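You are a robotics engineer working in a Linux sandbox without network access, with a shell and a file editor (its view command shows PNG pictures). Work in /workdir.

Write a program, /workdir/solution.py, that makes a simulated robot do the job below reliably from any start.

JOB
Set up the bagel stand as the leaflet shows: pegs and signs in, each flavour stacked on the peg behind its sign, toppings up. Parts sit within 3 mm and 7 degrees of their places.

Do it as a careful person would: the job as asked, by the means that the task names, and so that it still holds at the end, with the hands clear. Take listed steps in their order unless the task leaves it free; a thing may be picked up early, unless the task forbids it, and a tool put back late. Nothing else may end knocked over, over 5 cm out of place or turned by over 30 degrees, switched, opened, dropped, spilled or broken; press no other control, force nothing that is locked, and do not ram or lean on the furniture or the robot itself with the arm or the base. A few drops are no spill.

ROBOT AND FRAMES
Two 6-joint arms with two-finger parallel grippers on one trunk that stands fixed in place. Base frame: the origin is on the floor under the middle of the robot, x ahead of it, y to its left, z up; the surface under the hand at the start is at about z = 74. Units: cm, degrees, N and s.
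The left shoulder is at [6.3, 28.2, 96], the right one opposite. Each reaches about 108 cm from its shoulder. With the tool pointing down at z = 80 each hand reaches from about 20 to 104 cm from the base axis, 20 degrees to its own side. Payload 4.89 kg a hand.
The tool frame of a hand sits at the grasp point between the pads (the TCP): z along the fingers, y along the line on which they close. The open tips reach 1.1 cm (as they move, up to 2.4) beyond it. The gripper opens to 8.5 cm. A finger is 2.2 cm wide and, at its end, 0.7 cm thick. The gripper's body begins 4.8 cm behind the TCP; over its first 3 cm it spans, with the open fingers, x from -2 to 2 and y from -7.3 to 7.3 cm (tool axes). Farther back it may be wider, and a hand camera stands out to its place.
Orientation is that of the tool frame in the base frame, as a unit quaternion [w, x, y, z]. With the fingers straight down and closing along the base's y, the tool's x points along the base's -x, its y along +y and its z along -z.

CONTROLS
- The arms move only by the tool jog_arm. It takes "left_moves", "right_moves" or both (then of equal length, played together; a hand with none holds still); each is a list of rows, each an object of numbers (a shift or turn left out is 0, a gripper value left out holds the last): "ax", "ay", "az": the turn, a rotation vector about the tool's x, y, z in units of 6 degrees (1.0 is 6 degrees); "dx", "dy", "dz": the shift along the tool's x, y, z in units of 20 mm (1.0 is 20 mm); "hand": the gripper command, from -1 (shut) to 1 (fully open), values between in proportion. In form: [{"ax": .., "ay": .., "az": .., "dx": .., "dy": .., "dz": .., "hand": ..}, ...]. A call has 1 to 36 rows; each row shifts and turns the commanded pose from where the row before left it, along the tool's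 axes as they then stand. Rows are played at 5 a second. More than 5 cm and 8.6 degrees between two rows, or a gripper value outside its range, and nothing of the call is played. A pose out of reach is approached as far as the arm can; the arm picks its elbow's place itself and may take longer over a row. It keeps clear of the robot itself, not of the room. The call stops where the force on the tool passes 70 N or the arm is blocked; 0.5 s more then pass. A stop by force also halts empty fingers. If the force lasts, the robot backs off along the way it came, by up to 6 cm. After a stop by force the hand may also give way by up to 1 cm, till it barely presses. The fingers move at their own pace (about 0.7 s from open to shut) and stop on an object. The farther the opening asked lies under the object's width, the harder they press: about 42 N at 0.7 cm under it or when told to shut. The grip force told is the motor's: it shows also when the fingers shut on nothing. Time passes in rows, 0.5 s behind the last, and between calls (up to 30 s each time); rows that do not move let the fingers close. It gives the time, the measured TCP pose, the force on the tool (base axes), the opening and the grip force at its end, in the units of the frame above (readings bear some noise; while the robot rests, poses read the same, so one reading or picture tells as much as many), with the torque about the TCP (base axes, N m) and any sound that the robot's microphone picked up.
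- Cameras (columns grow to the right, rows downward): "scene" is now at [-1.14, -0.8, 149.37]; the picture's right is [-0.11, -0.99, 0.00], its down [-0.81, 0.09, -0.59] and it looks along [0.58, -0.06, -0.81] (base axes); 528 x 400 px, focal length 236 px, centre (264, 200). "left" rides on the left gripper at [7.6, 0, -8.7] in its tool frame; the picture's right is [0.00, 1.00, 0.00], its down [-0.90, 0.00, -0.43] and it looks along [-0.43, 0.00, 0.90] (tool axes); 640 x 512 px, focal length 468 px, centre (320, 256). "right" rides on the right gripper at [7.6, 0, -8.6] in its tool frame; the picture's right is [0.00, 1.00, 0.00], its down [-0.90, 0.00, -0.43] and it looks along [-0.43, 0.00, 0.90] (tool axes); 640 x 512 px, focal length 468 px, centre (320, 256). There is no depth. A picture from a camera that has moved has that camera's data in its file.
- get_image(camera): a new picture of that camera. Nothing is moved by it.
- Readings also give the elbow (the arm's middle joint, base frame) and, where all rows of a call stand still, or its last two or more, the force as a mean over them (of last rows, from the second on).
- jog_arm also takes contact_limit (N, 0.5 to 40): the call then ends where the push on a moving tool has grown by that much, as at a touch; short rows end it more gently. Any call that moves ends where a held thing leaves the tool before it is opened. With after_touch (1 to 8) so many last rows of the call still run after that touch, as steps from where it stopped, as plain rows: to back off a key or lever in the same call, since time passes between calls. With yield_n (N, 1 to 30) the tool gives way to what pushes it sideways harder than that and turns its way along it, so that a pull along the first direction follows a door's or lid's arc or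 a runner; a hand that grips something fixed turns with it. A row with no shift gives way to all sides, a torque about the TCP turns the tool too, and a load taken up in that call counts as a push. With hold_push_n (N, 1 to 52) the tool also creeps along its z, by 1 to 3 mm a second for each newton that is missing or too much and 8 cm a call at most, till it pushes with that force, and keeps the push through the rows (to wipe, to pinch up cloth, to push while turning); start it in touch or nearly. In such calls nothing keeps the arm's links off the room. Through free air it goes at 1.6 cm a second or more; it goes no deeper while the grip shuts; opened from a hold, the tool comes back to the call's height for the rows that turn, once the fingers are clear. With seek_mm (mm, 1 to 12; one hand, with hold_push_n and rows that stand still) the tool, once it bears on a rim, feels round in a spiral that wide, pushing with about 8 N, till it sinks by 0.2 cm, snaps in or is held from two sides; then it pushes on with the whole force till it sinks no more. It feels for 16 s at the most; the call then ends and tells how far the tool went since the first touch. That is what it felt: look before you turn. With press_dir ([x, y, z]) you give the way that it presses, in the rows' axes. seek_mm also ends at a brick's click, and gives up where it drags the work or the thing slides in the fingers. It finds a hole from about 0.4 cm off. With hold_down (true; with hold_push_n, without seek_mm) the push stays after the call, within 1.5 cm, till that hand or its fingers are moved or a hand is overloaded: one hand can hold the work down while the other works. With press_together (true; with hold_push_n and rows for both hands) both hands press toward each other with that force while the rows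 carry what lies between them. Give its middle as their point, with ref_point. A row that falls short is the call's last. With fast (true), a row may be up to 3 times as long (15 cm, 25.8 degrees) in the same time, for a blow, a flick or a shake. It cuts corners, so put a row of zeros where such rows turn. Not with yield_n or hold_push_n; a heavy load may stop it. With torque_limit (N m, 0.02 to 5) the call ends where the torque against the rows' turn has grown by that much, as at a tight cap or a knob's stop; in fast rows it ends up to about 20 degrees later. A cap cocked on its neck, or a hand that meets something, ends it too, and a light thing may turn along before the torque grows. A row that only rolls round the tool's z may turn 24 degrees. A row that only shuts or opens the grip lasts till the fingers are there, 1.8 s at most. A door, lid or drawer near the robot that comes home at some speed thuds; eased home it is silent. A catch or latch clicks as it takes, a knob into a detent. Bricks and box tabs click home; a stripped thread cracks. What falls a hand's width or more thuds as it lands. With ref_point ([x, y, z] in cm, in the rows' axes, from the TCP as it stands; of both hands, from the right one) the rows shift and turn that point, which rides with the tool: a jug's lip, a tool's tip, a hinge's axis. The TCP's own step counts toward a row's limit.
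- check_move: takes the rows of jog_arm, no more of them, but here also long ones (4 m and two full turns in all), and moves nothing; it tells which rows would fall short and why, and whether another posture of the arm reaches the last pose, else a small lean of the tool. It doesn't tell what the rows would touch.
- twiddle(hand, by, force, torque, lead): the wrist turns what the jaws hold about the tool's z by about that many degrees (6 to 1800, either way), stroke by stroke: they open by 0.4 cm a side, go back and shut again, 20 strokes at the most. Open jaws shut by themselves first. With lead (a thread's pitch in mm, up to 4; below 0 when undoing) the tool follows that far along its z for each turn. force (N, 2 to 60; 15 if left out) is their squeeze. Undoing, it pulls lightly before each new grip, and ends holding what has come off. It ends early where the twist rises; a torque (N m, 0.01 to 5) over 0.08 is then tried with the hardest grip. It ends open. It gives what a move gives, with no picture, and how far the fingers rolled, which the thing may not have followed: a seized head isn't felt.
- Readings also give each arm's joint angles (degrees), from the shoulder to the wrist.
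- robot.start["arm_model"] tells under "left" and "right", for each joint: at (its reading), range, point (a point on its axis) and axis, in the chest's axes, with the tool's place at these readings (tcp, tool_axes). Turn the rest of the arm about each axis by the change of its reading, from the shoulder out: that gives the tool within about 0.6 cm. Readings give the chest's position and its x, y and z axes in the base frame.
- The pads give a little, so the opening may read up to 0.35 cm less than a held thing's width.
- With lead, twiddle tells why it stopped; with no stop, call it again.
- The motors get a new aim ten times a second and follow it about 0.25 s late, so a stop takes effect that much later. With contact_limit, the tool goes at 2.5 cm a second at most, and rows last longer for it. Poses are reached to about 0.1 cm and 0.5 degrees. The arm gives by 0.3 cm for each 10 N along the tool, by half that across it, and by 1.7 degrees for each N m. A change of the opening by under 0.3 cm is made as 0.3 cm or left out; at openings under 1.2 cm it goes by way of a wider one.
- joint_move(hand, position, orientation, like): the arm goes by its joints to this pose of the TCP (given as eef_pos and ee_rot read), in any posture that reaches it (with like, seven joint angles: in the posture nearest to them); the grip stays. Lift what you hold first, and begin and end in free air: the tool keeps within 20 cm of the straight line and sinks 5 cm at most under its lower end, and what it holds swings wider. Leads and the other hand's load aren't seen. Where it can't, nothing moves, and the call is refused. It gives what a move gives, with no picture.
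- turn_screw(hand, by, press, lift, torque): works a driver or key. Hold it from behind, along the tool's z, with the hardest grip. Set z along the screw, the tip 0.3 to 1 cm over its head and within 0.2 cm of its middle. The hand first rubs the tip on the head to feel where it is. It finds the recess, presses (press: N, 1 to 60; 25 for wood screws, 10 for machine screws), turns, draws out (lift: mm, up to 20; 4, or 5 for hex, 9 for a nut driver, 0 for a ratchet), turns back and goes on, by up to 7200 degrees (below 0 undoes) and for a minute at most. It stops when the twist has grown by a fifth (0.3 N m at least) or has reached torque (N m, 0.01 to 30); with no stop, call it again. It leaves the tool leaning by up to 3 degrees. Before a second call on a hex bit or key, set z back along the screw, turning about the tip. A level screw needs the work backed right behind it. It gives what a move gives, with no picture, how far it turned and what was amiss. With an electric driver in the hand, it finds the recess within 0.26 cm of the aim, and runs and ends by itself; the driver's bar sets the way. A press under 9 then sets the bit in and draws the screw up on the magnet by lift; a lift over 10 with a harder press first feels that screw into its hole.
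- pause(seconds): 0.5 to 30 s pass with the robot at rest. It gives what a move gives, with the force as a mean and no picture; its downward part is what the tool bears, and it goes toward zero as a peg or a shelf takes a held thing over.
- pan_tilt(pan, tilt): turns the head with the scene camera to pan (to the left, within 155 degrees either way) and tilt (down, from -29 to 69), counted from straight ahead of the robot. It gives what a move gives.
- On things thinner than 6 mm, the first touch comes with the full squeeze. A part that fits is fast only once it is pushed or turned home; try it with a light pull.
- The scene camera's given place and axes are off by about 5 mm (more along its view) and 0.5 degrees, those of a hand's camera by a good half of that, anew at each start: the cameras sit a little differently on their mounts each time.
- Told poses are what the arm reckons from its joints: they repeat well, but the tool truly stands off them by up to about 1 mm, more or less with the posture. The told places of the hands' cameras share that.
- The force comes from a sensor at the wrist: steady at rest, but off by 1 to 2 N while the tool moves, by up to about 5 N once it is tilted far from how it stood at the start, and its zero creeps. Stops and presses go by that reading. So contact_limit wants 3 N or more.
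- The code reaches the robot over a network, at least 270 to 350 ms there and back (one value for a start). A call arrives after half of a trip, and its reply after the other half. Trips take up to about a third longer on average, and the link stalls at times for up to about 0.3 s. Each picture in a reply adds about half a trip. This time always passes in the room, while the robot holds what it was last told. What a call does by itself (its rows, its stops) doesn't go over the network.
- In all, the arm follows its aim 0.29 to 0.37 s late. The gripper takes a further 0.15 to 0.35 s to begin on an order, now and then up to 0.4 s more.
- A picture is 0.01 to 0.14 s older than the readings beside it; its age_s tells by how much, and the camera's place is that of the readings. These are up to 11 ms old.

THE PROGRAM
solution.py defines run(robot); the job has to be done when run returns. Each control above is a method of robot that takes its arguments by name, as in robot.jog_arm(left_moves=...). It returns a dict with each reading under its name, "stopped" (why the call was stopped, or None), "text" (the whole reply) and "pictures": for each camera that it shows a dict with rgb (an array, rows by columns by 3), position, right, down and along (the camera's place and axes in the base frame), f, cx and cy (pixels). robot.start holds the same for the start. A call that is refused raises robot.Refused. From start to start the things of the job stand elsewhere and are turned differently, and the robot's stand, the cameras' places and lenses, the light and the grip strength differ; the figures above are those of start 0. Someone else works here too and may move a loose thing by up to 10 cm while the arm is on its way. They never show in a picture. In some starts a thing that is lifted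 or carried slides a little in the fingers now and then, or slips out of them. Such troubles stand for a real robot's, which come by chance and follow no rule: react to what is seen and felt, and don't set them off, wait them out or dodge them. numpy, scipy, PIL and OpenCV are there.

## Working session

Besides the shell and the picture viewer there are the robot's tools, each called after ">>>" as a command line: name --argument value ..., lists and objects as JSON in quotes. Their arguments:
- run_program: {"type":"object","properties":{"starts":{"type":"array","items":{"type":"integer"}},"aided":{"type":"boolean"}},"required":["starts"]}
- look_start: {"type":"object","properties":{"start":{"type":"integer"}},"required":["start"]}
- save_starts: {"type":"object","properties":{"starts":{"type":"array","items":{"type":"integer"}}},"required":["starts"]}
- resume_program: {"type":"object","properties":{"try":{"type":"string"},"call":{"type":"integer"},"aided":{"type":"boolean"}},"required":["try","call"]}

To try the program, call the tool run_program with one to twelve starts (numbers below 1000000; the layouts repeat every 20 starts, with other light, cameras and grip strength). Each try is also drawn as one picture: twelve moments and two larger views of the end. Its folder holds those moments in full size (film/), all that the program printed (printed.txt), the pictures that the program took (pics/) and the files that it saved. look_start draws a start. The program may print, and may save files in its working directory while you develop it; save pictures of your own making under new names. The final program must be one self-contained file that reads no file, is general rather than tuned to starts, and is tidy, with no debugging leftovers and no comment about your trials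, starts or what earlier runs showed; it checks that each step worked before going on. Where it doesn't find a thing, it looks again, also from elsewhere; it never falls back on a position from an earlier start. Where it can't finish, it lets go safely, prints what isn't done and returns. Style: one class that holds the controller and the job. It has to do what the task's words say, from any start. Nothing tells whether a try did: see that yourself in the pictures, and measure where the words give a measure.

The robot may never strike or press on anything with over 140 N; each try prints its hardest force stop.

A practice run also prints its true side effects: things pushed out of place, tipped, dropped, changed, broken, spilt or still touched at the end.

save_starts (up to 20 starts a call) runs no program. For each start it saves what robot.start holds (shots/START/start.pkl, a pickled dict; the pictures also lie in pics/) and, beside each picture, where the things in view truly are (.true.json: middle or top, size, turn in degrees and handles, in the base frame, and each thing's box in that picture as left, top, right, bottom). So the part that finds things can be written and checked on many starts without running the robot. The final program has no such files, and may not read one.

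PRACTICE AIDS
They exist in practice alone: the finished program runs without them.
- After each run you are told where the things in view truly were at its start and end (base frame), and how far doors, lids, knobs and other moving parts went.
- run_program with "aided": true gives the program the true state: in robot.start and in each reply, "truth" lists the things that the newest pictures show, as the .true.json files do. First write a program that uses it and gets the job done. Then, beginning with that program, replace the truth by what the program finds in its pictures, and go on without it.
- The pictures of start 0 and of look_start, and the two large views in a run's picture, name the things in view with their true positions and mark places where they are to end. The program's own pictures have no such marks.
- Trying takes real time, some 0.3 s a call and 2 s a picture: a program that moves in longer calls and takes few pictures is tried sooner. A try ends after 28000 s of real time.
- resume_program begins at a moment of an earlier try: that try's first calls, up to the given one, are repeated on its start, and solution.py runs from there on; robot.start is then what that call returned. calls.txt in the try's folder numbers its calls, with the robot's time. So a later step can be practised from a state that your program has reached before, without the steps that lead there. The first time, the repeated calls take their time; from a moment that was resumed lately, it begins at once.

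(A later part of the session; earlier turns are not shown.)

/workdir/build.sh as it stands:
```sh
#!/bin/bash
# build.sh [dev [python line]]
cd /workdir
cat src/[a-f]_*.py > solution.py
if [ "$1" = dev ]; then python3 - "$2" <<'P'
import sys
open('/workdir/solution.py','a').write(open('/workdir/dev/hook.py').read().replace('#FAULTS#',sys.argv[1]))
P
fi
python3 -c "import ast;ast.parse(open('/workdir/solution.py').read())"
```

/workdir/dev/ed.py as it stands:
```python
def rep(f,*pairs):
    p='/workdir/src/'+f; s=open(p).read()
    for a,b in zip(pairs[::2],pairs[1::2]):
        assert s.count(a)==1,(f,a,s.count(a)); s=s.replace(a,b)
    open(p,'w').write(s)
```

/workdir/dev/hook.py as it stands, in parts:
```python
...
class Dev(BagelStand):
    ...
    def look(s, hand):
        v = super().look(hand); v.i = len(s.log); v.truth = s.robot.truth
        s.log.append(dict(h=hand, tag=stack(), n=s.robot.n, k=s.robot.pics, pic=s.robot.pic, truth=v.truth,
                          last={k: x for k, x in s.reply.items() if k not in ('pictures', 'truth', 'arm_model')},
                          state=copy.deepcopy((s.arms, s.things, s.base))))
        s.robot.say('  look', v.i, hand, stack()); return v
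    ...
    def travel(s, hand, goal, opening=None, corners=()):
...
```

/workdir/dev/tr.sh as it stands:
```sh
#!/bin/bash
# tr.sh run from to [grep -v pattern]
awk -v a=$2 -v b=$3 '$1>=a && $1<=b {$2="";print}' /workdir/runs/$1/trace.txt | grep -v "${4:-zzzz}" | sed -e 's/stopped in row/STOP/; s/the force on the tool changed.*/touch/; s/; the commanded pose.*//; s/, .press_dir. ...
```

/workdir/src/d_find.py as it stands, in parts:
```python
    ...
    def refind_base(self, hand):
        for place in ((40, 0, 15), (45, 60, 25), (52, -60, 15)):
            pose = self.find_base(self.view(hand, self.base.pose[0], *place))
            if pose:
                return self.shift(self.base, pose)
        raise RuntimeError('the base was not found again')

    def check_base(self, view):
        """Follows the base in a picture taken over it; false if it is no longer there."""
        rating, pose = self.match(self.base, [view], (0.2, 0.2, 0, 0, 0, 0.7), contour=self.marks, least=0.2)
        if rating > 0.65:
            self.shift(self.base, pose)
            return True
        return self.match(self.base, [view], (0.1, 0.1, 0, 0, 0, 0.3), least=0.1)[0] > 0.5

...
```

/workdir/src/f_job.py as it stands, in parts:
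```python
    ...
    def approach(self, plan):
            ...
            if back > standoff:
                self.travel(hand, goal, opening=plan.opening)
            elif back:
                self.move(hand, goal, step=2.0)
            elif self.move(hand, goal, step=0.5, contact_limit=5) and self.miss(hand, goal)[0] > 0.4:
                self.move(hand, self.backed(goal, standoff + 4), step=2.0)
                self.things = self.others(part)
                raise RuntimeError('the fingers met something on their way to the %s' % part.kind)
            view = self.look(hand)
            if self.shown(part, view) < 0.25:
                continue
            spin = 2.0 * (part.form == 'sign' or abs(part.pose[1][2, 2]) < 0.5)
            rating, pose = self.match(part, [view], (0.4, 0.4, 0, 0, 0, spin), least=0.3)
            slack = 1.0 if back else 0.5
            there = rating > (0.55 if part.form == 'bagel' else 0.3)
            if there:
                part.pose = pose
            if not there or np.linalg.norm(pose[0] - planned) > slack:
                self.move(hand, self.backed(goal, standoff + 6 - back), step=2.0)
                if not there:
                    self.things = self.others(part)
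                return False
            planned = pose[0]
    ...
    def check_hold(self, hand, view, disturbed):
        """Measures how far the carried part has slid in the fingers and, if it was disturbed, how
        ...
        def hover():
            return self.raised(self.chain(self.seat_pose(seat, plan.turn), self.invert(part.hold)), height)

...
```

```bash
cd /workdir; W=190 dev/tr.sh 026_start18 88 203 'detect tray\|detect rack\|detect leaf\|look' | head -150
```

```text
89  jog l 11 [69.05 16.01 82.59] w 0.0 31.4 F [ 0. -0.2 0.3]
90  jog l 2 [69.05 16.01 79.1 ] w 0.0 31.1 F [0.1 0. 0.5]
91  jog l 31 [74.12 16.66 76.54] w 0.0 31.8 F [-0.4 0.1 0.1] {'contact_limit': 6}
92  jog l 4 [74.11 16.64 84.59] w 0.0 31.1 F [ 0.3 0. -0.7]
93  jog l 9 [ 73.78 19.2 106.74] w 8.51 0.1 F [-0.9 0.3 -0.2]
94  detect short peg [34] 1.00 [76.2 19.7 80.7] 1.00 [76.7 19.7 78.7] 1.00 [77. 19.8 77.5]
95  jog l 14 [75.75 26.84 96.15] w 8.51 0.0 F [0.3 0.2 0.2]
97  jog l 14 [69.92 20.45 96.5 ] w 8.51 0.1 F [0.5 0.4 0.1]
100  jog l 14 [74.14 12.95 96.22] w 8.51 0.1 F [ 0.2 -0.3 0.2]
101  detect short peg [35, 36, 37, 38] 0.97 [77.7 19.9 74.7] 0.97 [77.7 19.9 74.7] 0.97 [77.7 19.9 74.7]
101  match short peg inspect 0.96 moved [ 0.01 -0. -0.03] [ 0.1 -0.3 0.1] err [-0. -0.15 0.08] tilt 90
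101  match short peg inspect 0.96 moved [ 0. -0. -0.01] [ 0. -0.1 0. ] err [ 0. -0.15 0.07] tilt 90
101  match short peg level 0.96 moved [ 0.02 -0.01 0. ] [ 0. -0. 0.2] err [ 0.03 -0.16 0. ] tilt 90
101  inspect short peg [76.21 19.74 80.74] -> (array([77.73, 19.84, 74.6 ]), array([-0.42, -0.91, 0. ]), 'err [ 0.03 -0.16 0. ] tilt 90')
101  ATTEMPT short peg [8.8 2. 4.3]
102  plan left 3.70 ASIDE [ 80.51 20.88 76.64 5.25 -14.05 0. 20.5 ] [ 66.85 6.83 76.79 0. -15. 0. -0. ]
103  jog l 11 [77.7 19.8 87.41] w 3.03 0.0 F [ 0.6 -0.4 0.6]
104  match short peg approach 1.00 moved [-0.08 0.04 -0. ] [-0. 0. -0.3] err [-0.05 -0.12 0. ] tilt 90
105  jog l 3 [79.14 20.47 81.66] w 3.03 0.0 F [ 0.7 -0.2 0.2]
106  match short peg approach 1.00 moved [ 0. 0.03 -0. ] [-0. 0. 0.] err [-0.05 -0.08 0. ] tilt 90
107  jog l 11 [80.44 20.88 76.57] w 3.03 0.0 F [0.7 0.4 0.4] {'contact_limit': 5}
108  match short peg approach 1.00 moved [-0. 0.02 -0. ] [-0. 0. 0.2] err [-0.05 -0.06 -0. ] tilt 90
109  jog l 5 [80.43 20.88 76.62] w 1.15 38.6 F [1.1 0.3 2.1]
110  jog l 4 [80.39 20.86 79.11] w 1.15 39.1 F [ 0.9 -0.2 -0.4]
111  jog l 8 [68.84 8.76 78.73] w 0.0 31.3 F [1.3 0. 0.1] STOP 8 (left hand): the held thing left the tool
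111  PRINT short peg: the short peg slipped out
112  jog l 5 [68.84 8.74 78.75] w 2.66 0.1 F [ 0.9 -0.3 0.2]
113  jog l 2 [68.29 8.78 80.62] w 2.66 0.0 F [ 0.8 -0.2 -0.5]
114  jog l 2 [66.75 8.6 86.45] w 2.66 0.1 F [ 1.2 0.1 -0.2]
115  jog l 9 [ 64.7 9.04 106.85] w 8.51 0.1 F [-1. 0.5 0. ]
116  detect short peg [42] 1.00 [70.1 13.4 78. ] 1.00 [69.8 13.4 77.4] 1.00 [70.5 13.5 75.7]
117  jog l 14 [70.4 20.39 93.46] w 8.51 0.0 F [ 0.1 -0.2 0.3]
119  jog l 14 [63.92 14.72 93.92] w 8.51 0.2 F [ 0.5 0. -0.2]
121  jog l 7 [72.13 12.83 94.95] w 8.51 0.0 F [-1.9 0.3 0.9]
123  jog l 15 [67.3 6.84 93.45] w 8.51 0.1 F [ 0. 0.1 -0.2]
124  detect short peg [43, 44, 45, 46] 1.00 [70.8 13.7 74.7] 1.00 [70.8 13.7 74.7] 1.00 [70.8 13.7 74.7]
124  match short peg inspect 1.00 moved [ 0. -0. -0.01] [ 0. -0. 0.1] err [-0.03 -0.03 0.06] tilt 90
124  match short peg inspect 1.00 moved [ 0. -0. -0.] [ 0. -0. 0.] err [-0.03 -0.03 0.06] tilt 90
124  match short peg level 1.00 moved [ 0.01 -0.01 0. ] [-0. 0. 0.] err [-0.02 -0.04 0. ] tilt 90
124  inspect short peg [70.06 13.36 78.04] -> (array([70.78, 13.66, 74.6 ]), array([0.2 , 0.98, 0. ]), 'err [-0.02 -0.04 0. ] tilt 90')
124  ATTEMPT short peg [8.8 2. 4.3]
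125  plan left 5.40 seat [ 67.68 13.12 76.68 5.14 -29.56 0. 9.86] [ 43.14 -8.52 82.75 -43.53 41.3 0. 46.51]
126  jog l 12 [62.07 12.16 86.36] w 3.03 0.0 F [ 2.1 -0.4 0.3]
127  match short peg approach 1.00 moved [ 0.05 -0.04 0. ] [-0. 0. 0.3] err [ 0.03 -0.08 0. ] tilt 90
128  jog l 4 [65.07 12.53 81.08] w 3.03 0.1 F [ 1.3 -0.7 0.5]
129  match short peg approach 0.00 moved [0. 0. 0.] [0. 0. 0.] err [5.23 3.32 0. ] tilt 90
130  jog l 4 [62.25 12.02 86.31] w 3.0 0.1 F [ 1.5 -0.5 0. ]
131  jog l 10 [ 69.59 13.89 106.8 ] w 8.51 0.0 F [-0.8 0. 0. ]
132  detect short peg [49] 1.00 [65.6 10.5 76.1] 1.00 [65.5 10.3 75.1] 1.00 [65.5 10.4 74.9]
133  jog l 15 [66.42 17.63 91.57] w 8.51 0.1 F [ 0.6 -0.2 0.2]
135  jog l 14 [59.52 12.27 91.81] w 8.51 0.0 F [ 0.6 0.1 -0.1]
137  jog l 7 [67.78 9.88 92.91] w 8.51 0.2 F [-1.7 0.7 0.6]
139  jog l 15 [62.4 4.14 91.54] w 8.51 0.0 F [ 0.2 -0.3 -0.1]
140  detect short peg [50, 51, 52, 53] 1.00 [65.6 10.4 74.7] 1.00 [65.6 10.4 74.7] 1.00 [65.6 10.3 74.7]
140  match short peg inspect 1.00 moved [ 0. -0. 0.] [-0. 0. 0.] err [-0.04 0.07 0.09] tilt 90
140  match short peg inspect 1.00 moved [0. 0. 0.] [-0. 0. 0.] err [-0.04 0.07 0.09] tilt 90
140  match short peg level 1.00 moved [ 0.02 -0.03 0. ] [ 0. -0. 0.] err [-0.01 0.04 0. ] tilt 90
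140  inspect short peg [65.61 10.52 76.12] -> (array([65.59, 10.34, 74.6 ]), array([ 0.33, -0.94, 0. ]), 'err [-0.01 0.04 0. ] tilt 90')
140  ATTEMPT short peg [8.8 2. 4.3]
141  plan left 5.41 seat [ 62.51 9.66 76.68 6.41 -29.31 0. 12.33] [ 43.08 -8.47 82.75 -45.02 39.66 0. 48.62]
142  jog l 11 [56.95 8.46 86.42] w 3.03 0.1 F [ 1.7 -0.1 0.5]
143  match short peg approach 1.00 moved [ 0.04 -0.03 0. ] [ 0. -0. -0.2] err [0.03 0.01 0. ] tilt 90
144  jog l 4 [59.88 9.02 81.15] w 3.03 0.1 F [ 1.7 -0.4 0.7]
145  match short peg approach 1.00 moved [0.04 0.03 0. ] [ 0. -0. 0.3] err [0.07 0.04 0. ] tilt 90
146  jog l 11 [62.63 9.58 76.61] w 3.03 0.1 F [ 1.7 -0.7 1. ] {'contact_limit': 5} STOP 11 (left hand): touch
147  match short peg approach 0.93 moved [-0. 0.03 0. ] [ 0. -0. -0.1] err [0.07 0.07 0. ] tilt 90
148  jog l 5 [62.62 9.6 76.61] w 1.18 38.7 F [ 1.8 -0.4 2.4]
149  jog l 4 [62.64 9.6 79.17] w 1.18 39.1 F [ 1.8 -0.1 -0.4]
150  jog l 23 [43.14 -8.53 85.07] w 1.18 39.0 F [-0.4 2.4 1.3]
151  match short peg check_hold 0.53 moved [ 0. 0. -0.11] [-0. 0. -0.] err [-0.03 -0.12 -0.06] tilt 180
151  match base check_base 0.00 moved [0. 0. 0.] [0. 0. 0.] err [-0.02 -0.04 -0. ] tilt 0
151  match base check_base 0.00 moved [0. 0. 0.] [0. 0. 0.] err [-0.02 -0.04 -0. ] tilt 0
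152  jog l 18 [ 47.21 -5.51 103.75] w 1.18 38.4 F [-0.9 0.3 -0.1]
153  detect base [58] 0.95 [50.6 -8.3 75.3] 0.57 [54.9 -8.5 75.3] 0.57 [ 55.4 -15.7 75.3]
153  match base find_base 1.00 moved [ 0.03 -0.03 -0. ] [-0. 0. 0.] err [ 0.02 -0.04 0. ] tilt 0
153  match base find_base 0.25 moved [ 2.29 1.56 -0. ] [ 0. -0. -0.1] err [2.29 1.56 0. ] tilt 0
154  jog l 21 [43.16 -8.45 85.28] w 1.18 38.5 F [-0.6 2.1 1.6]
155  match short peg check_hold 0.53 moved [ 0. 0. -0.01] [ 0. 0. -0.] err [-0. -0.13 -0.07] tilt 180
155  match base check_base 0.00 moved [0. 0. 0.] [0. 0. 0.] err [ 0.02 -0.04 0. ] tilt 0
155  match base check_base 0.00 moved [0. 0. 0.] [0. 0. 0.] err [ 0.02 -0.04 0. ] tilt 0
156  jog l 18 [ 47.24 -5.55 103.78] w 1.15 38.5 F [-1. 0.6 -0.4]
157  detect base [60] 0.95 [50.6 -8.3 75.3] 0.60 [55. -8.5 75.3] 0.58 [47.2 -8.2 75.3]
157  match base find_base 0.28 moved [-1.15 -1.67 -0. ] [-0. -0. -0.2] err [-1.2 -1.72 0. ] tilt 0
157  match base find_base 1.00 moved [ 0.03 -0.03 -0. ] [-0. 0. -0.] err [-0.01 -0.07 0. ] tilt 0
158  jog l 21 [43.07 -8.45 85.25] w 1.15 39.0 F [-0.8 1.8 1.4]
159  match short peg check_hold 0.53 moved [0.01 0.02 0.02] [-0.2 0.1 0. ] err [ 0.01 -0.02 -0.07] tilt 180
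159  match base check_base 0.00 moved [0. 0. 0.] [0. 0. 0.] err [-0.01 -0.07 0. ] tilt 0
159  match base check_base 0.00 moved [0. 0. 0.] [0. 0. 0.] err [-0.01 -0.07 0. ] tilt 0
160  jog l 18 [ 47.18 -5.58 103.73] w 1.15 38.8 F [-1. 0.1 -0.6]
161  detect base [62] 0.94 [50.6 -8.3 75.3] 0.59 [47.4 -8.2 75.3] 0.57 [ 55.4 -15.7 75.3]
161  match base find_base 0.31 moved [-0.76 -1.71 -0. ] [-0. -0. -0.2] err [-0.78 -1.74 0. ] tilt 0
161  match base find_base 1.00 moved [ 0.04 -0.03 -0. ] [-0. 0. -0.] err [ 0.02 -0.06 0. ] tilt 0
162  jog l 21 [43.15 -8.57 85.26] w 1.15 38.6 F [-0.4 2.1 1.1]
163  match short peg check_hold 0.53 moved [0.01 0.01 0.05] [-0.1 0.1 0. ] err [-0.01 0. 0.07] tilt 180
163  match base check_base 0.00 moved [0. 0. 0.] [0. 0. 0.] err [ 0.02 -0.06 0. ] tilt 0
163  match base check_base 0.00 moved [0. 0. 0.] [0. 0. 0.] err [ 0.02 -0.06 0. ] tilt 0
164  jog l 18 [ 47.18 -5.59 103.81] w 1.15 38.8 F [-0.6 0.8 -0.1]
165  detect base [64] 0.97 [50.6 -8.3 75.3] 0.57 [47.3 -8.2 75.3] 0.56 [ 55.4 -15.7 75.3]
165  match base find_base 1.00 moved [ 0.04 -0.03 -0. ] [-0. 0. -0.] err [ 0.01 -0.05 0. ] tilt 0
165  match base find_base 0.28 moved [ 0.01 -1.71 -0. ] [-0. -0. -0.1] err [-0.02 -1.73 0. ] tilt 0
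166  jog l 21 [43.1 -8.53 85.21] w 1.15 38.7 F [-0.8 2. 1.2]
167  jog l 20 [38.62 6.71 78.67] w 1.15 38.8 F [ 0.9 -0.4 -0.1]
168  jog l 4 [38.71 6.7 76.76] w 1.15 39.0 F [ 1.3 -0.7 0.4] {'contact_limit': 5}
169  jog l 5 [38.7 6.7 76.75] w 2.96 0.1 F [ 0.9 -0.7 0.4]
170  jog l 2 [37.85 6.29 78.42] w 2.96 0.0 F [ 1.5 -0.2 0.1]
171  jog l 2 [35.17 4.75 83.7 ] w 2.96 0.1 F [ 1.4 -0.6 0.1]
172  jog l 23 [43.93 14.94 90.2 ] w 8.51 0.2 F [-0.4 0.2 -0.1]
174  jog l 14 [36.03 11.36 90.57] w 8.51 0.1 F [ 0.2 0.3 -0.4]
176  jog l 7 [43.43 7.17 91.61] w 8.51 0.0 F [-2. 0.6 0.1]
178  jog l 15 [36.99 2.8 90.25] w 8.51 0.0 F [ 0.1 -0.1 -0.2]
179  detect short peg [65, 66, 67, 68] 1.00 [41.4 8.2 74.6] 1.00 [41.4 8.2 74.6] 1.00 [41.4 8.2 74.6]
179  match short peg inspect 1.00 moved [-0. 0.01 0.01] [-0.1 0.1 -0. ] err [-0. -0.01 0.01] tilt 90
179  match short peg inspect 1.00 moved [-0.01 0.01 0.01] [ 0. -0. 0.1] err [-0.01 0. 0.02] tilt 90
179  match short peg level 1.00 moved [ 0.01 -0.01 -0. ] [ 0. -0. -0.1] err [ 0. -0.01 -0. ] tilt 90
179  inspect short peg [41.48 8.31 74.8 ] -> (array([41.4 , 8.19, 74.6 ]), array([ 0.33, -0.94, -0. ]), 'err [ 0. -0.01 -0. ] tilt 90')
179  ATTEMPT short peg [8.8 2. 4.3]
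180  plan left 5.31 seat [ 44.98 10.28 76.22 -30.13 51.89 0. 30.14] [ 40.35 -9.18 83.74 -15.55 -25.66 0. -31.22]
181  jog l 13 [53.41 15.16 81.77] w 3.0 0.2 F [-2. 1.5 1.6]
182  match short peg approach 1.00 moved [-0.12 -0.07 0. ] [ 0. -0. 0.1] err [-0.12 -0.08 -0. ] tilt 90
183  jog l 4 [48.79 12.49 78.7 ] w 3.0 0.0 F [-2.4 2.5 1. ]
184  match short peg approach 0.99 moved [ 0.04 0.04 -0. ] [ 0. -0. 0.1] err [-0.08 -0.04 -0. ] tilt 90
185  jog l 11 [44.92 10.24 76.11] w 3.0 0.1 F [-1.7 3. 3.6] {'contact_limit': 5}
186  match short peg approach 0.94 moved [ 0.04 0.05 -0. ] [ 0. -0. -0.2] err [-0.04 0.01 -0. ] tilt 90
187  jog l 5 [44.93 10.24 76.14] w 1.15 38.7 F [-1.7 1.8 2.4]
188  jog l 4 [44.88 10.27 78.67] w 1.15 38.5 F [-2. 2.4 0.8]
189  jog l 24 [40.24 -9.24 86.08] w 1.15 39.0 F [ 1.9 -0.1 0.5]
190  match short peg check_hold 1.00 moved [ 0.03 0.05 -0.12] [ 0.1 -0. 0. ] err [ 0.09 -0.02 -0.06] tilt 1
190  match base check_base 1.00 moved [ 0.03 0.08 -0. ] [-0. 0. -0.1] err [ 0.04 0.03 -0. ] tilt 0
191  jog l 1 [40.39 -9.12 86.21] w 1.15 38.9 F [1.6 0.4 0. ]
192  jog l 9 [40.35 -9.17 83.69] w 1.15 38.9 F [2.2 0.1 1.7] {'contact_limit': 16}
193  jog l 5 [40.24 -9.14 83.6 ] w 3.03 0.1 F [2.3 0.2 0.8]
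194  jog l 3 [39.4 -8.63 85.35] w 3.03 0.0 F [2.2 0.2 0.1]
195  jog l 2 [36.91 -6.99 90.53] w 3.03 0.1 F [ 2.2 0.2 -0.3]
197  jog l 17 [45.81 -4.57 93.07] w 8.47 0.0 F [-0.6 -0.1 0. ]
198  match base check_base 0.94 moved [-0.01 -0.04 0. ] [-0. 0. 0.1] err [ 0.03 -0. 0. ] tilt 0
198  match short peg seated 0.99 moved [-0.03 0.04 -0. ] [-0.1 -0.1 -0. ] err [ 0.04 0.06 -0. ] tilt 0
199  jog l 13 [44.31 1.44 99.1 ] w 8.47 0.0 F [0.7 0.7 0.3]
200  match base check_base 1.00 moved [ 0.01 -0.02 -0. ] [ 0. 0. -0.1] err [ 0.04 -0.02 -0. ] tilt 0
201  jog l 13 [57.57 0.9 99.04] w 8.47 0.0 F [-0.5 1.1 0.1]
202  match base check_base 1.00 moved [-0.01 -0.02 -0. ] [ 0. -0. -0.] err [ 0.04 -0.04 -0. ] tilt 0
202  match short peg seated 1.00 moved [0.03 0.02 0.04] [-0.1 0.3 0. ] err [-0.02 -0.05 0.04] tilt 0
202  match long peg seated 0.98 moved [0.04 0.01 0.06] [-0.5 0.1 -0. ] err [-0. -0.04 0.06] tilt 0
202  match short peg seated 1.00 moved [-0.06 0.03 0.05] [ 0.1 -0.1 0. ] err [0. 0.02 0.05] tilt 0
203  jog l 21 [ 41.87 50. 105.92] w 8.47 0.0 F [ 0. -0.2 0.2]
203  PRINT The bagel stand is set up.
203  PRINT clock 556 cpu 28 calls 203 pics 77 attempts 7 drops 0
```

```bash
cd /workdir/dev; python3 - <<'P'
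from ed import rep
rep('f_job.py',
'''            view = self.look(hand)
            self.check_hold(hand, view, attempt > 1)
            if not self.check_base(view):
                self.refind_base(hand)
                self.travel(hand, hover())
                continue
''','''            view = self.look(hand)
            if not self.check_base(view):
                self.refind_base(hand)
                self.travel(hand, hover())
                view = self.look(hand)
            self.check_hold(hand, view, attempt > 1)
''')
P
cd ..; ./build.sh dev "ONLY=lambda s:'bagel' not in s.kind; DROP={'peg':1,'sign':1}"
```

```text
(no output)
```

>>> run_program --starts '[2,3,6,11]' --aided true

```text
start 2: the program ran to its end; ended at 857 s after 420 calls; force stops 0; side effects: none; picture: runs/027_start2/film.png
truly, at the start (base frame, cm): marble stand base middle [50.1, -9.7, 75.3], turned -95.0 degrees; short peg middle [68.2, -12.6, 79.2], turned -96.0 degrees; flax sign middle [62.9, -21.1, 76.9], turned -96.0 degrees; flax bagel middle [62.6, 11.8, 75.4], turned -117.0 degrees; flax bagel middle [54.6, 24.8, 75.4], turned -47.0 degrees; flax bagel middle [58.0, -35.1, 75.4], turned 49.0 degrees; long peg middle [67.3, -21.5, 80.2], turned -96.0 degrees; sesame sign middle [64.7, -3.2, 76.9], turned -96.0 degrees; sesame bagel middle [47.1, 19.7, 75.4], turned -92.0 degrees; sesame bagel middle [62.4, 20.9, 75.4], turned -22.0 degrees; sesame bagel middle [49.3, -35.0, 75.4], turned 74.0 degrees; sesame bagel middle [44.8, -42.7, 75.4], turned 144.0 degrees; short peg middle [69.1, -3.6, 79.2], turned -96.0 degrees; beetroot sign middle [63.8, -12.1, 76.9], turned -96.0 degrees; beetroot bagel middle [54.9, 15.8, 75.4], turned -67.0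 degrees; beetroot bagel middle [40.6, -34.8, 75.4], turned 29.0 degrees
truly, at the end (base frame, cm): marble stand base middle [50.1, -9.7, 75.3], turned -95.0 degrees; short peg middle [51.4, -18.6, 79.6], turned -82.0 degrees; flax sign middle [46.5, -0.6, 77.3], turned 85.0 degrees; flax bagel middle [62.6, 11.8, 75.4], turned -117.0 degrees; flax bagel middle [54.6, 24.8, 75.4], turned -47.0 degrees; flax bagel middle [58.0, -35.1, 75.4], turned 49.0 degrees; long peg middle [52.1, -9.9, 80.6], turned -73.0 degrees; sesame sign middle [45.9, -9.4, 77.3], turned -94.0 degrees; sesame bagel middle [47.1, 19.7, 75.4], turned -92.0 degrees; sesame bagel middle [62.4, 20.9, 75.4], turned -22.0 degrees; sesame bagel middle [49.3, -35.0, 75.4], turned 74.0 degrees; sesame bagel middle [44.8, -42.7, 75.4], turned 144.0 degrees; short peg middle [52.8, -1.0, 79.6], turned -156.0 degrees; beetroot sign middle [45.0, -18.1, 77.3], turned -94.0 degrees; beetroot bagel middle [54.9, 15.8, 75.4], turned -67.0 degrees; beetroot bagel middle [40.6, -34.8, 75.4], turned 29.0 degrees
short peg: the short peg did not come along
short peg: the short peg did not come along
sesame sign: the sesame sign slipped out
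The bagel stand is set up.
clock 857 cpu 42 calls 420 pics 137 attempts 16 drops 6

start 3: the program ran to its end; ended at 703 s after 342 calls; force stops 0; side effects: none; picture: runs/027_start3/film.png
truly, at the start (base frame, cm): marble stand base middle [51.0, -2.3, 75.3], turned -28.0 degrees; short peg middle [77.9, -9.0, 79.2], turned -111.0 degrees; flax sign middle [70.6, -15.9, 76.9], turned -111.0 degrees; flax bagel middle [78.9, 21.9, 75.4], turned -78.0 degrees; flax bagel middle [64.5, 26.9, 75.4], turned -8.0 degrees; flax bagel middle [72.5, -29.2, 75.4], turned 57.0 degrees; long peg middle [74.8, -17.4, 80.2], turned -111.0 degrees; sesame sign middle [77.0, 1.0, 76.9], turned -111.0 degrees; sesame bagel middle [61.9, 18.3, 75.4], turned -53.0 degrees; sesame bagel middle [73.0, 28.8, 75.4], turned 17.0 degrees; sesame bagel middle [63.9, -30.3, 75.4], turned 82.0 degrees; sesame bagel middle [60.5, -38.6, 75.4], turned 152.0 degrees; short peg middle [81.1, -0.6, 79.2], turned -111.0 degrees; beetroot sign middle [73.8, -7.5, 76.9], turned -111.0 degrees; beetroot bagel middle [70.4, 20.2, 75.4], turned -28.0 degrees; beetroot bagel middle [55.2, -31.3, 75.4], turned 37.0 degrees
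truly, at the end (base frame, cm): marble stand base middle [51.0, -2.3, 75.3], turned -28.0 degrees; short peg middle [75.1, -11.7, 76.4], turned -46.0 degrees; flax sign middle [41.3, -2.0, 77.3], turned 152.0 degrees; flax bagel middle [78.9, 21.9, 75.4], turned -78.0 degrees; flax bagel middle [64.5, 26.9, 75.4], turned -8.0 degrees; flax bagel middle [72.5, -29.2, 75.4], turned 57.0 degrees; long peg middle [52.0, -0.6, 80.6], turned -118.0 degrees; sesame sign middle [49.0, -6.1, 77.3], turned 152.0 degrees; sesame bagel middle [61.9, 18.3, 75.4], turned -53.0 degrees; sesame bagel middle [73.0, 28.8, 75.4], turned 17.0 degrees; sesame bagel middle [63.9, -30.3, 75.4], turned 82.0 degrees; sesame bagel middle [60.5, -38.6, 75.4], turned 152.0 degrees; short peg middle [44.3, 3.6, 79.6], turned -119.0 degrees; beetroot sign middle [56.7, -10.3, 77.3], turned -28.0 degrees; beetroot bagel middle [70.4, 20.2, 75.4], turned -28.0 degrees; beetroot bagel middle [55.2, -31.3, 75.4], turned 37.0 degrees
short peg: the fingers cannot get at it
beetroot sign: the base was not found again
short peg: the fingers cannot get at it
Not in place: short peg
clock 703 cpu 36 calls 342 pics 117 attempts 14 drops 6

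start 6: the program ran to its end; ended at 1052 s after 523 calls; force stops 0; side effects: none; picture: runs/027_start6/film.png
truly, at the start (base frame, cm): marble stand base middle [51.6, -0.3, 75.3], turned 96.0 degrees; short peg middle [68.9, -0.6, 79.2], turned -79.0 degrees; flax sign middle [66.2, -10.3, 76.9], turned -79.0 degrees; flax bagel middle [69.9, 23.1, 75.4], turned -105.0 degrees; flax bagel middle [59.4, 34.2, 75.4], turned -35.0 degrees; flax bagel middle [63.5, -20.9, 75.4], turned 49.0 degrees; long peg middle [70.6, -9.4, 80.2], turned -79.0 degrees; sesame sign middle [62.9, 7.4, 76.9], turned -79.0 degrees; sesame bagel middle [53.2, 27.7, 75.4], turned -80.0 degrees; sesame bagel middle [67.8, 32.0, 75.4], turned -10.0 degrees; sesame bagel middle [54.8, -20.9, 75.4], turned 74.0 degrees; sesame bagel middle [50.2, -28.6, 75.4], turned 144.0 degrees; short peg middle [67.2, 8.2, 79.2], turned -79.0 degrees; beetroot sign middle [64.5, -1.4, 76.9], turned -79.0 degrees; beetroot bagel middle [61.6, 25.5, 75.4], turned -55.0 degrees; beetroot bagel middle [46.1, -20.6, 75.4], turned 29.0 degrees
truly, at the end (base frame, cm): marble stand base middle [51.6, -0.3, 75.3], turned 96.0 degrees; short peg middle [50.6, -9.3, 79.6], turned -80.0 degrees; flax sign middle [68.1, -11.8, 76.0], turned -64.0 degrees; flax bagel middle [69.9, 23.1, 75.4], turned -105.0 degrees; flax bagel middle [59.4, 34.2, 75.4], turned -35.0 degrees; flax bagel middle [63.6, -21.7, 75.4], turned 47.0 degrees; long peg middle [48.7, 8.2, 80.6], turned 104.0 degrees; sesame sign middle [56.0, 0.2, 77.3], turned 97.0 degrees; sesame bagel middle [53.2, 27.7, 75.4], turned -80.0 degrees; sesame bagel middle [67.8, 32.0, 75.4], turned -10.0 degrees; sesame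 bagel middle [54.9, -21.4, 75.4], turned 72.0 degrees; sesame bagel middle [50.1, -29.0, 75.4], turned 142.0 degrees; short peg middle [66.1, 6.0, 79.2], turned -83.0 degrees; beetroot sign middle [55.2, 8.9, 77.3], turned 96.0 degrees; beetroot bagel middle [61.6, 25.5, 75.4], turned -55.0 degrees; beetroot bagel middle [46.3, -20.9, 75.4], turned 27.0 degrees
long peg: the fingers cannot get at it
flax sign: the flax sign did not come along
flax sign: the flax sign did not come along
long peg: the fingers cannot get at it
flax sign: the flax sign did not come along
Not in place: long peg, flax sign
clock 1052 cpu 47 calls 523 pics 170 attempts 32 drops 6

start 11: the program ran to its end; ended at 885 s after 410 calls; force stops 0; side effects: none; picture: runs/027_start11/film.png
truly, at the start (base frame, cm): marble stand base middle [40.7, -10.0, 75.3], turned -180.0 degrees; short peg middle [65.5, -11.9, 79.2], turned -95.0 degrees; flax sign middle [60.3, -20.4, 76.9], turned -95.0 degrees; flax bagel middle [67.2, 17.4, 75.4], turned -71.0 degrees; flax bagel middle [52.2, 20.5, 75.4], turned -1.0 degrees; flax bagel middle [64.5, -31.5, 75.4], turned 60.0 degrees; long peg middle [64.7, -20.8, 80.2], turned -95.0 degrees; sesame sign middle [61.9, -2.5, 76.9], turned -95.0 degrees; sesame bagel middle [50.8, 11.6, 75.4], turned -46.0 degrees; sesame bagel middle [60.4, 23.5, 75.4], turned 24.0 degrees; sesame bagel middle [55.9, -33.1, 75.4], turned 85.0 degrees; sesame bagel middle [52.9, -41.5, 75.4], turned 155.0 degrees; short peg middle [66.3, -2.9, 79.2], turned -95.0 degrees; beetroot sign middle [61.1, -11.5, 76.9], turned -95.0 degrees; beetroot bagel middle [58.9, 14.6, 75.4], turned -21.0 degrees; beetroot bagel middle [47.3, -34.4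, 75.4], turned 40.0 degrees
truly, at the end (base frame, cm): marble stand base middle [40.7, -10.0, 75.3], turned -180.0 degrees; short peg middle [65.5, -11.0, 79.2], turned -107.0 degrees; flax sign middle [49.4, -5.6, 77.3], turned 1.0 degrees; flax bagel middle [67.2, 17.4, 75.4], turned -71.0 degrees; flax bagel middle [52.2, 20.5, 75.4], turned -1.0 degrees; flax bagel middle [64.5, -31.5, 75.4], turned 60.0 degrees; long peg middle [40.7, -12.0, 80.6], turned 90.0 degrees; sesame sign middle [40.7, -5.6, 77.3], turned 0.0 degrees; sesame bagel middle [50.8, 11.6, 75.4], turned -46.0 degrees; sesame bagel middle [60.4, 23.5, 75.4], turned 24.0 degrees; sesame bagel middle [55.9, -33.1, 75.4], turned 85.0 degrees; sesame bagel middle [52.9, -41.5, 75.4], turned 155.0 degrees; short peg middle [49.4, -11.9, 79.6], turned 70.0 degrees; beetroot sign middle [31.8, -5.6, 77.3], turned -179.0 degrees; beetroot bagel middle [58.9, 14.6, 75.4], turned -21.0 degrees; beetroot bagel middle [47.3, -34.4, 75.4], turned 40.0 degrees
short peg: the fingers cannot get at it
short peg: the fingers cannot get at it
Not in place: short peg
clock 885 cpu 47 calls 410 pics 145 attempts 15 drops 6
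```

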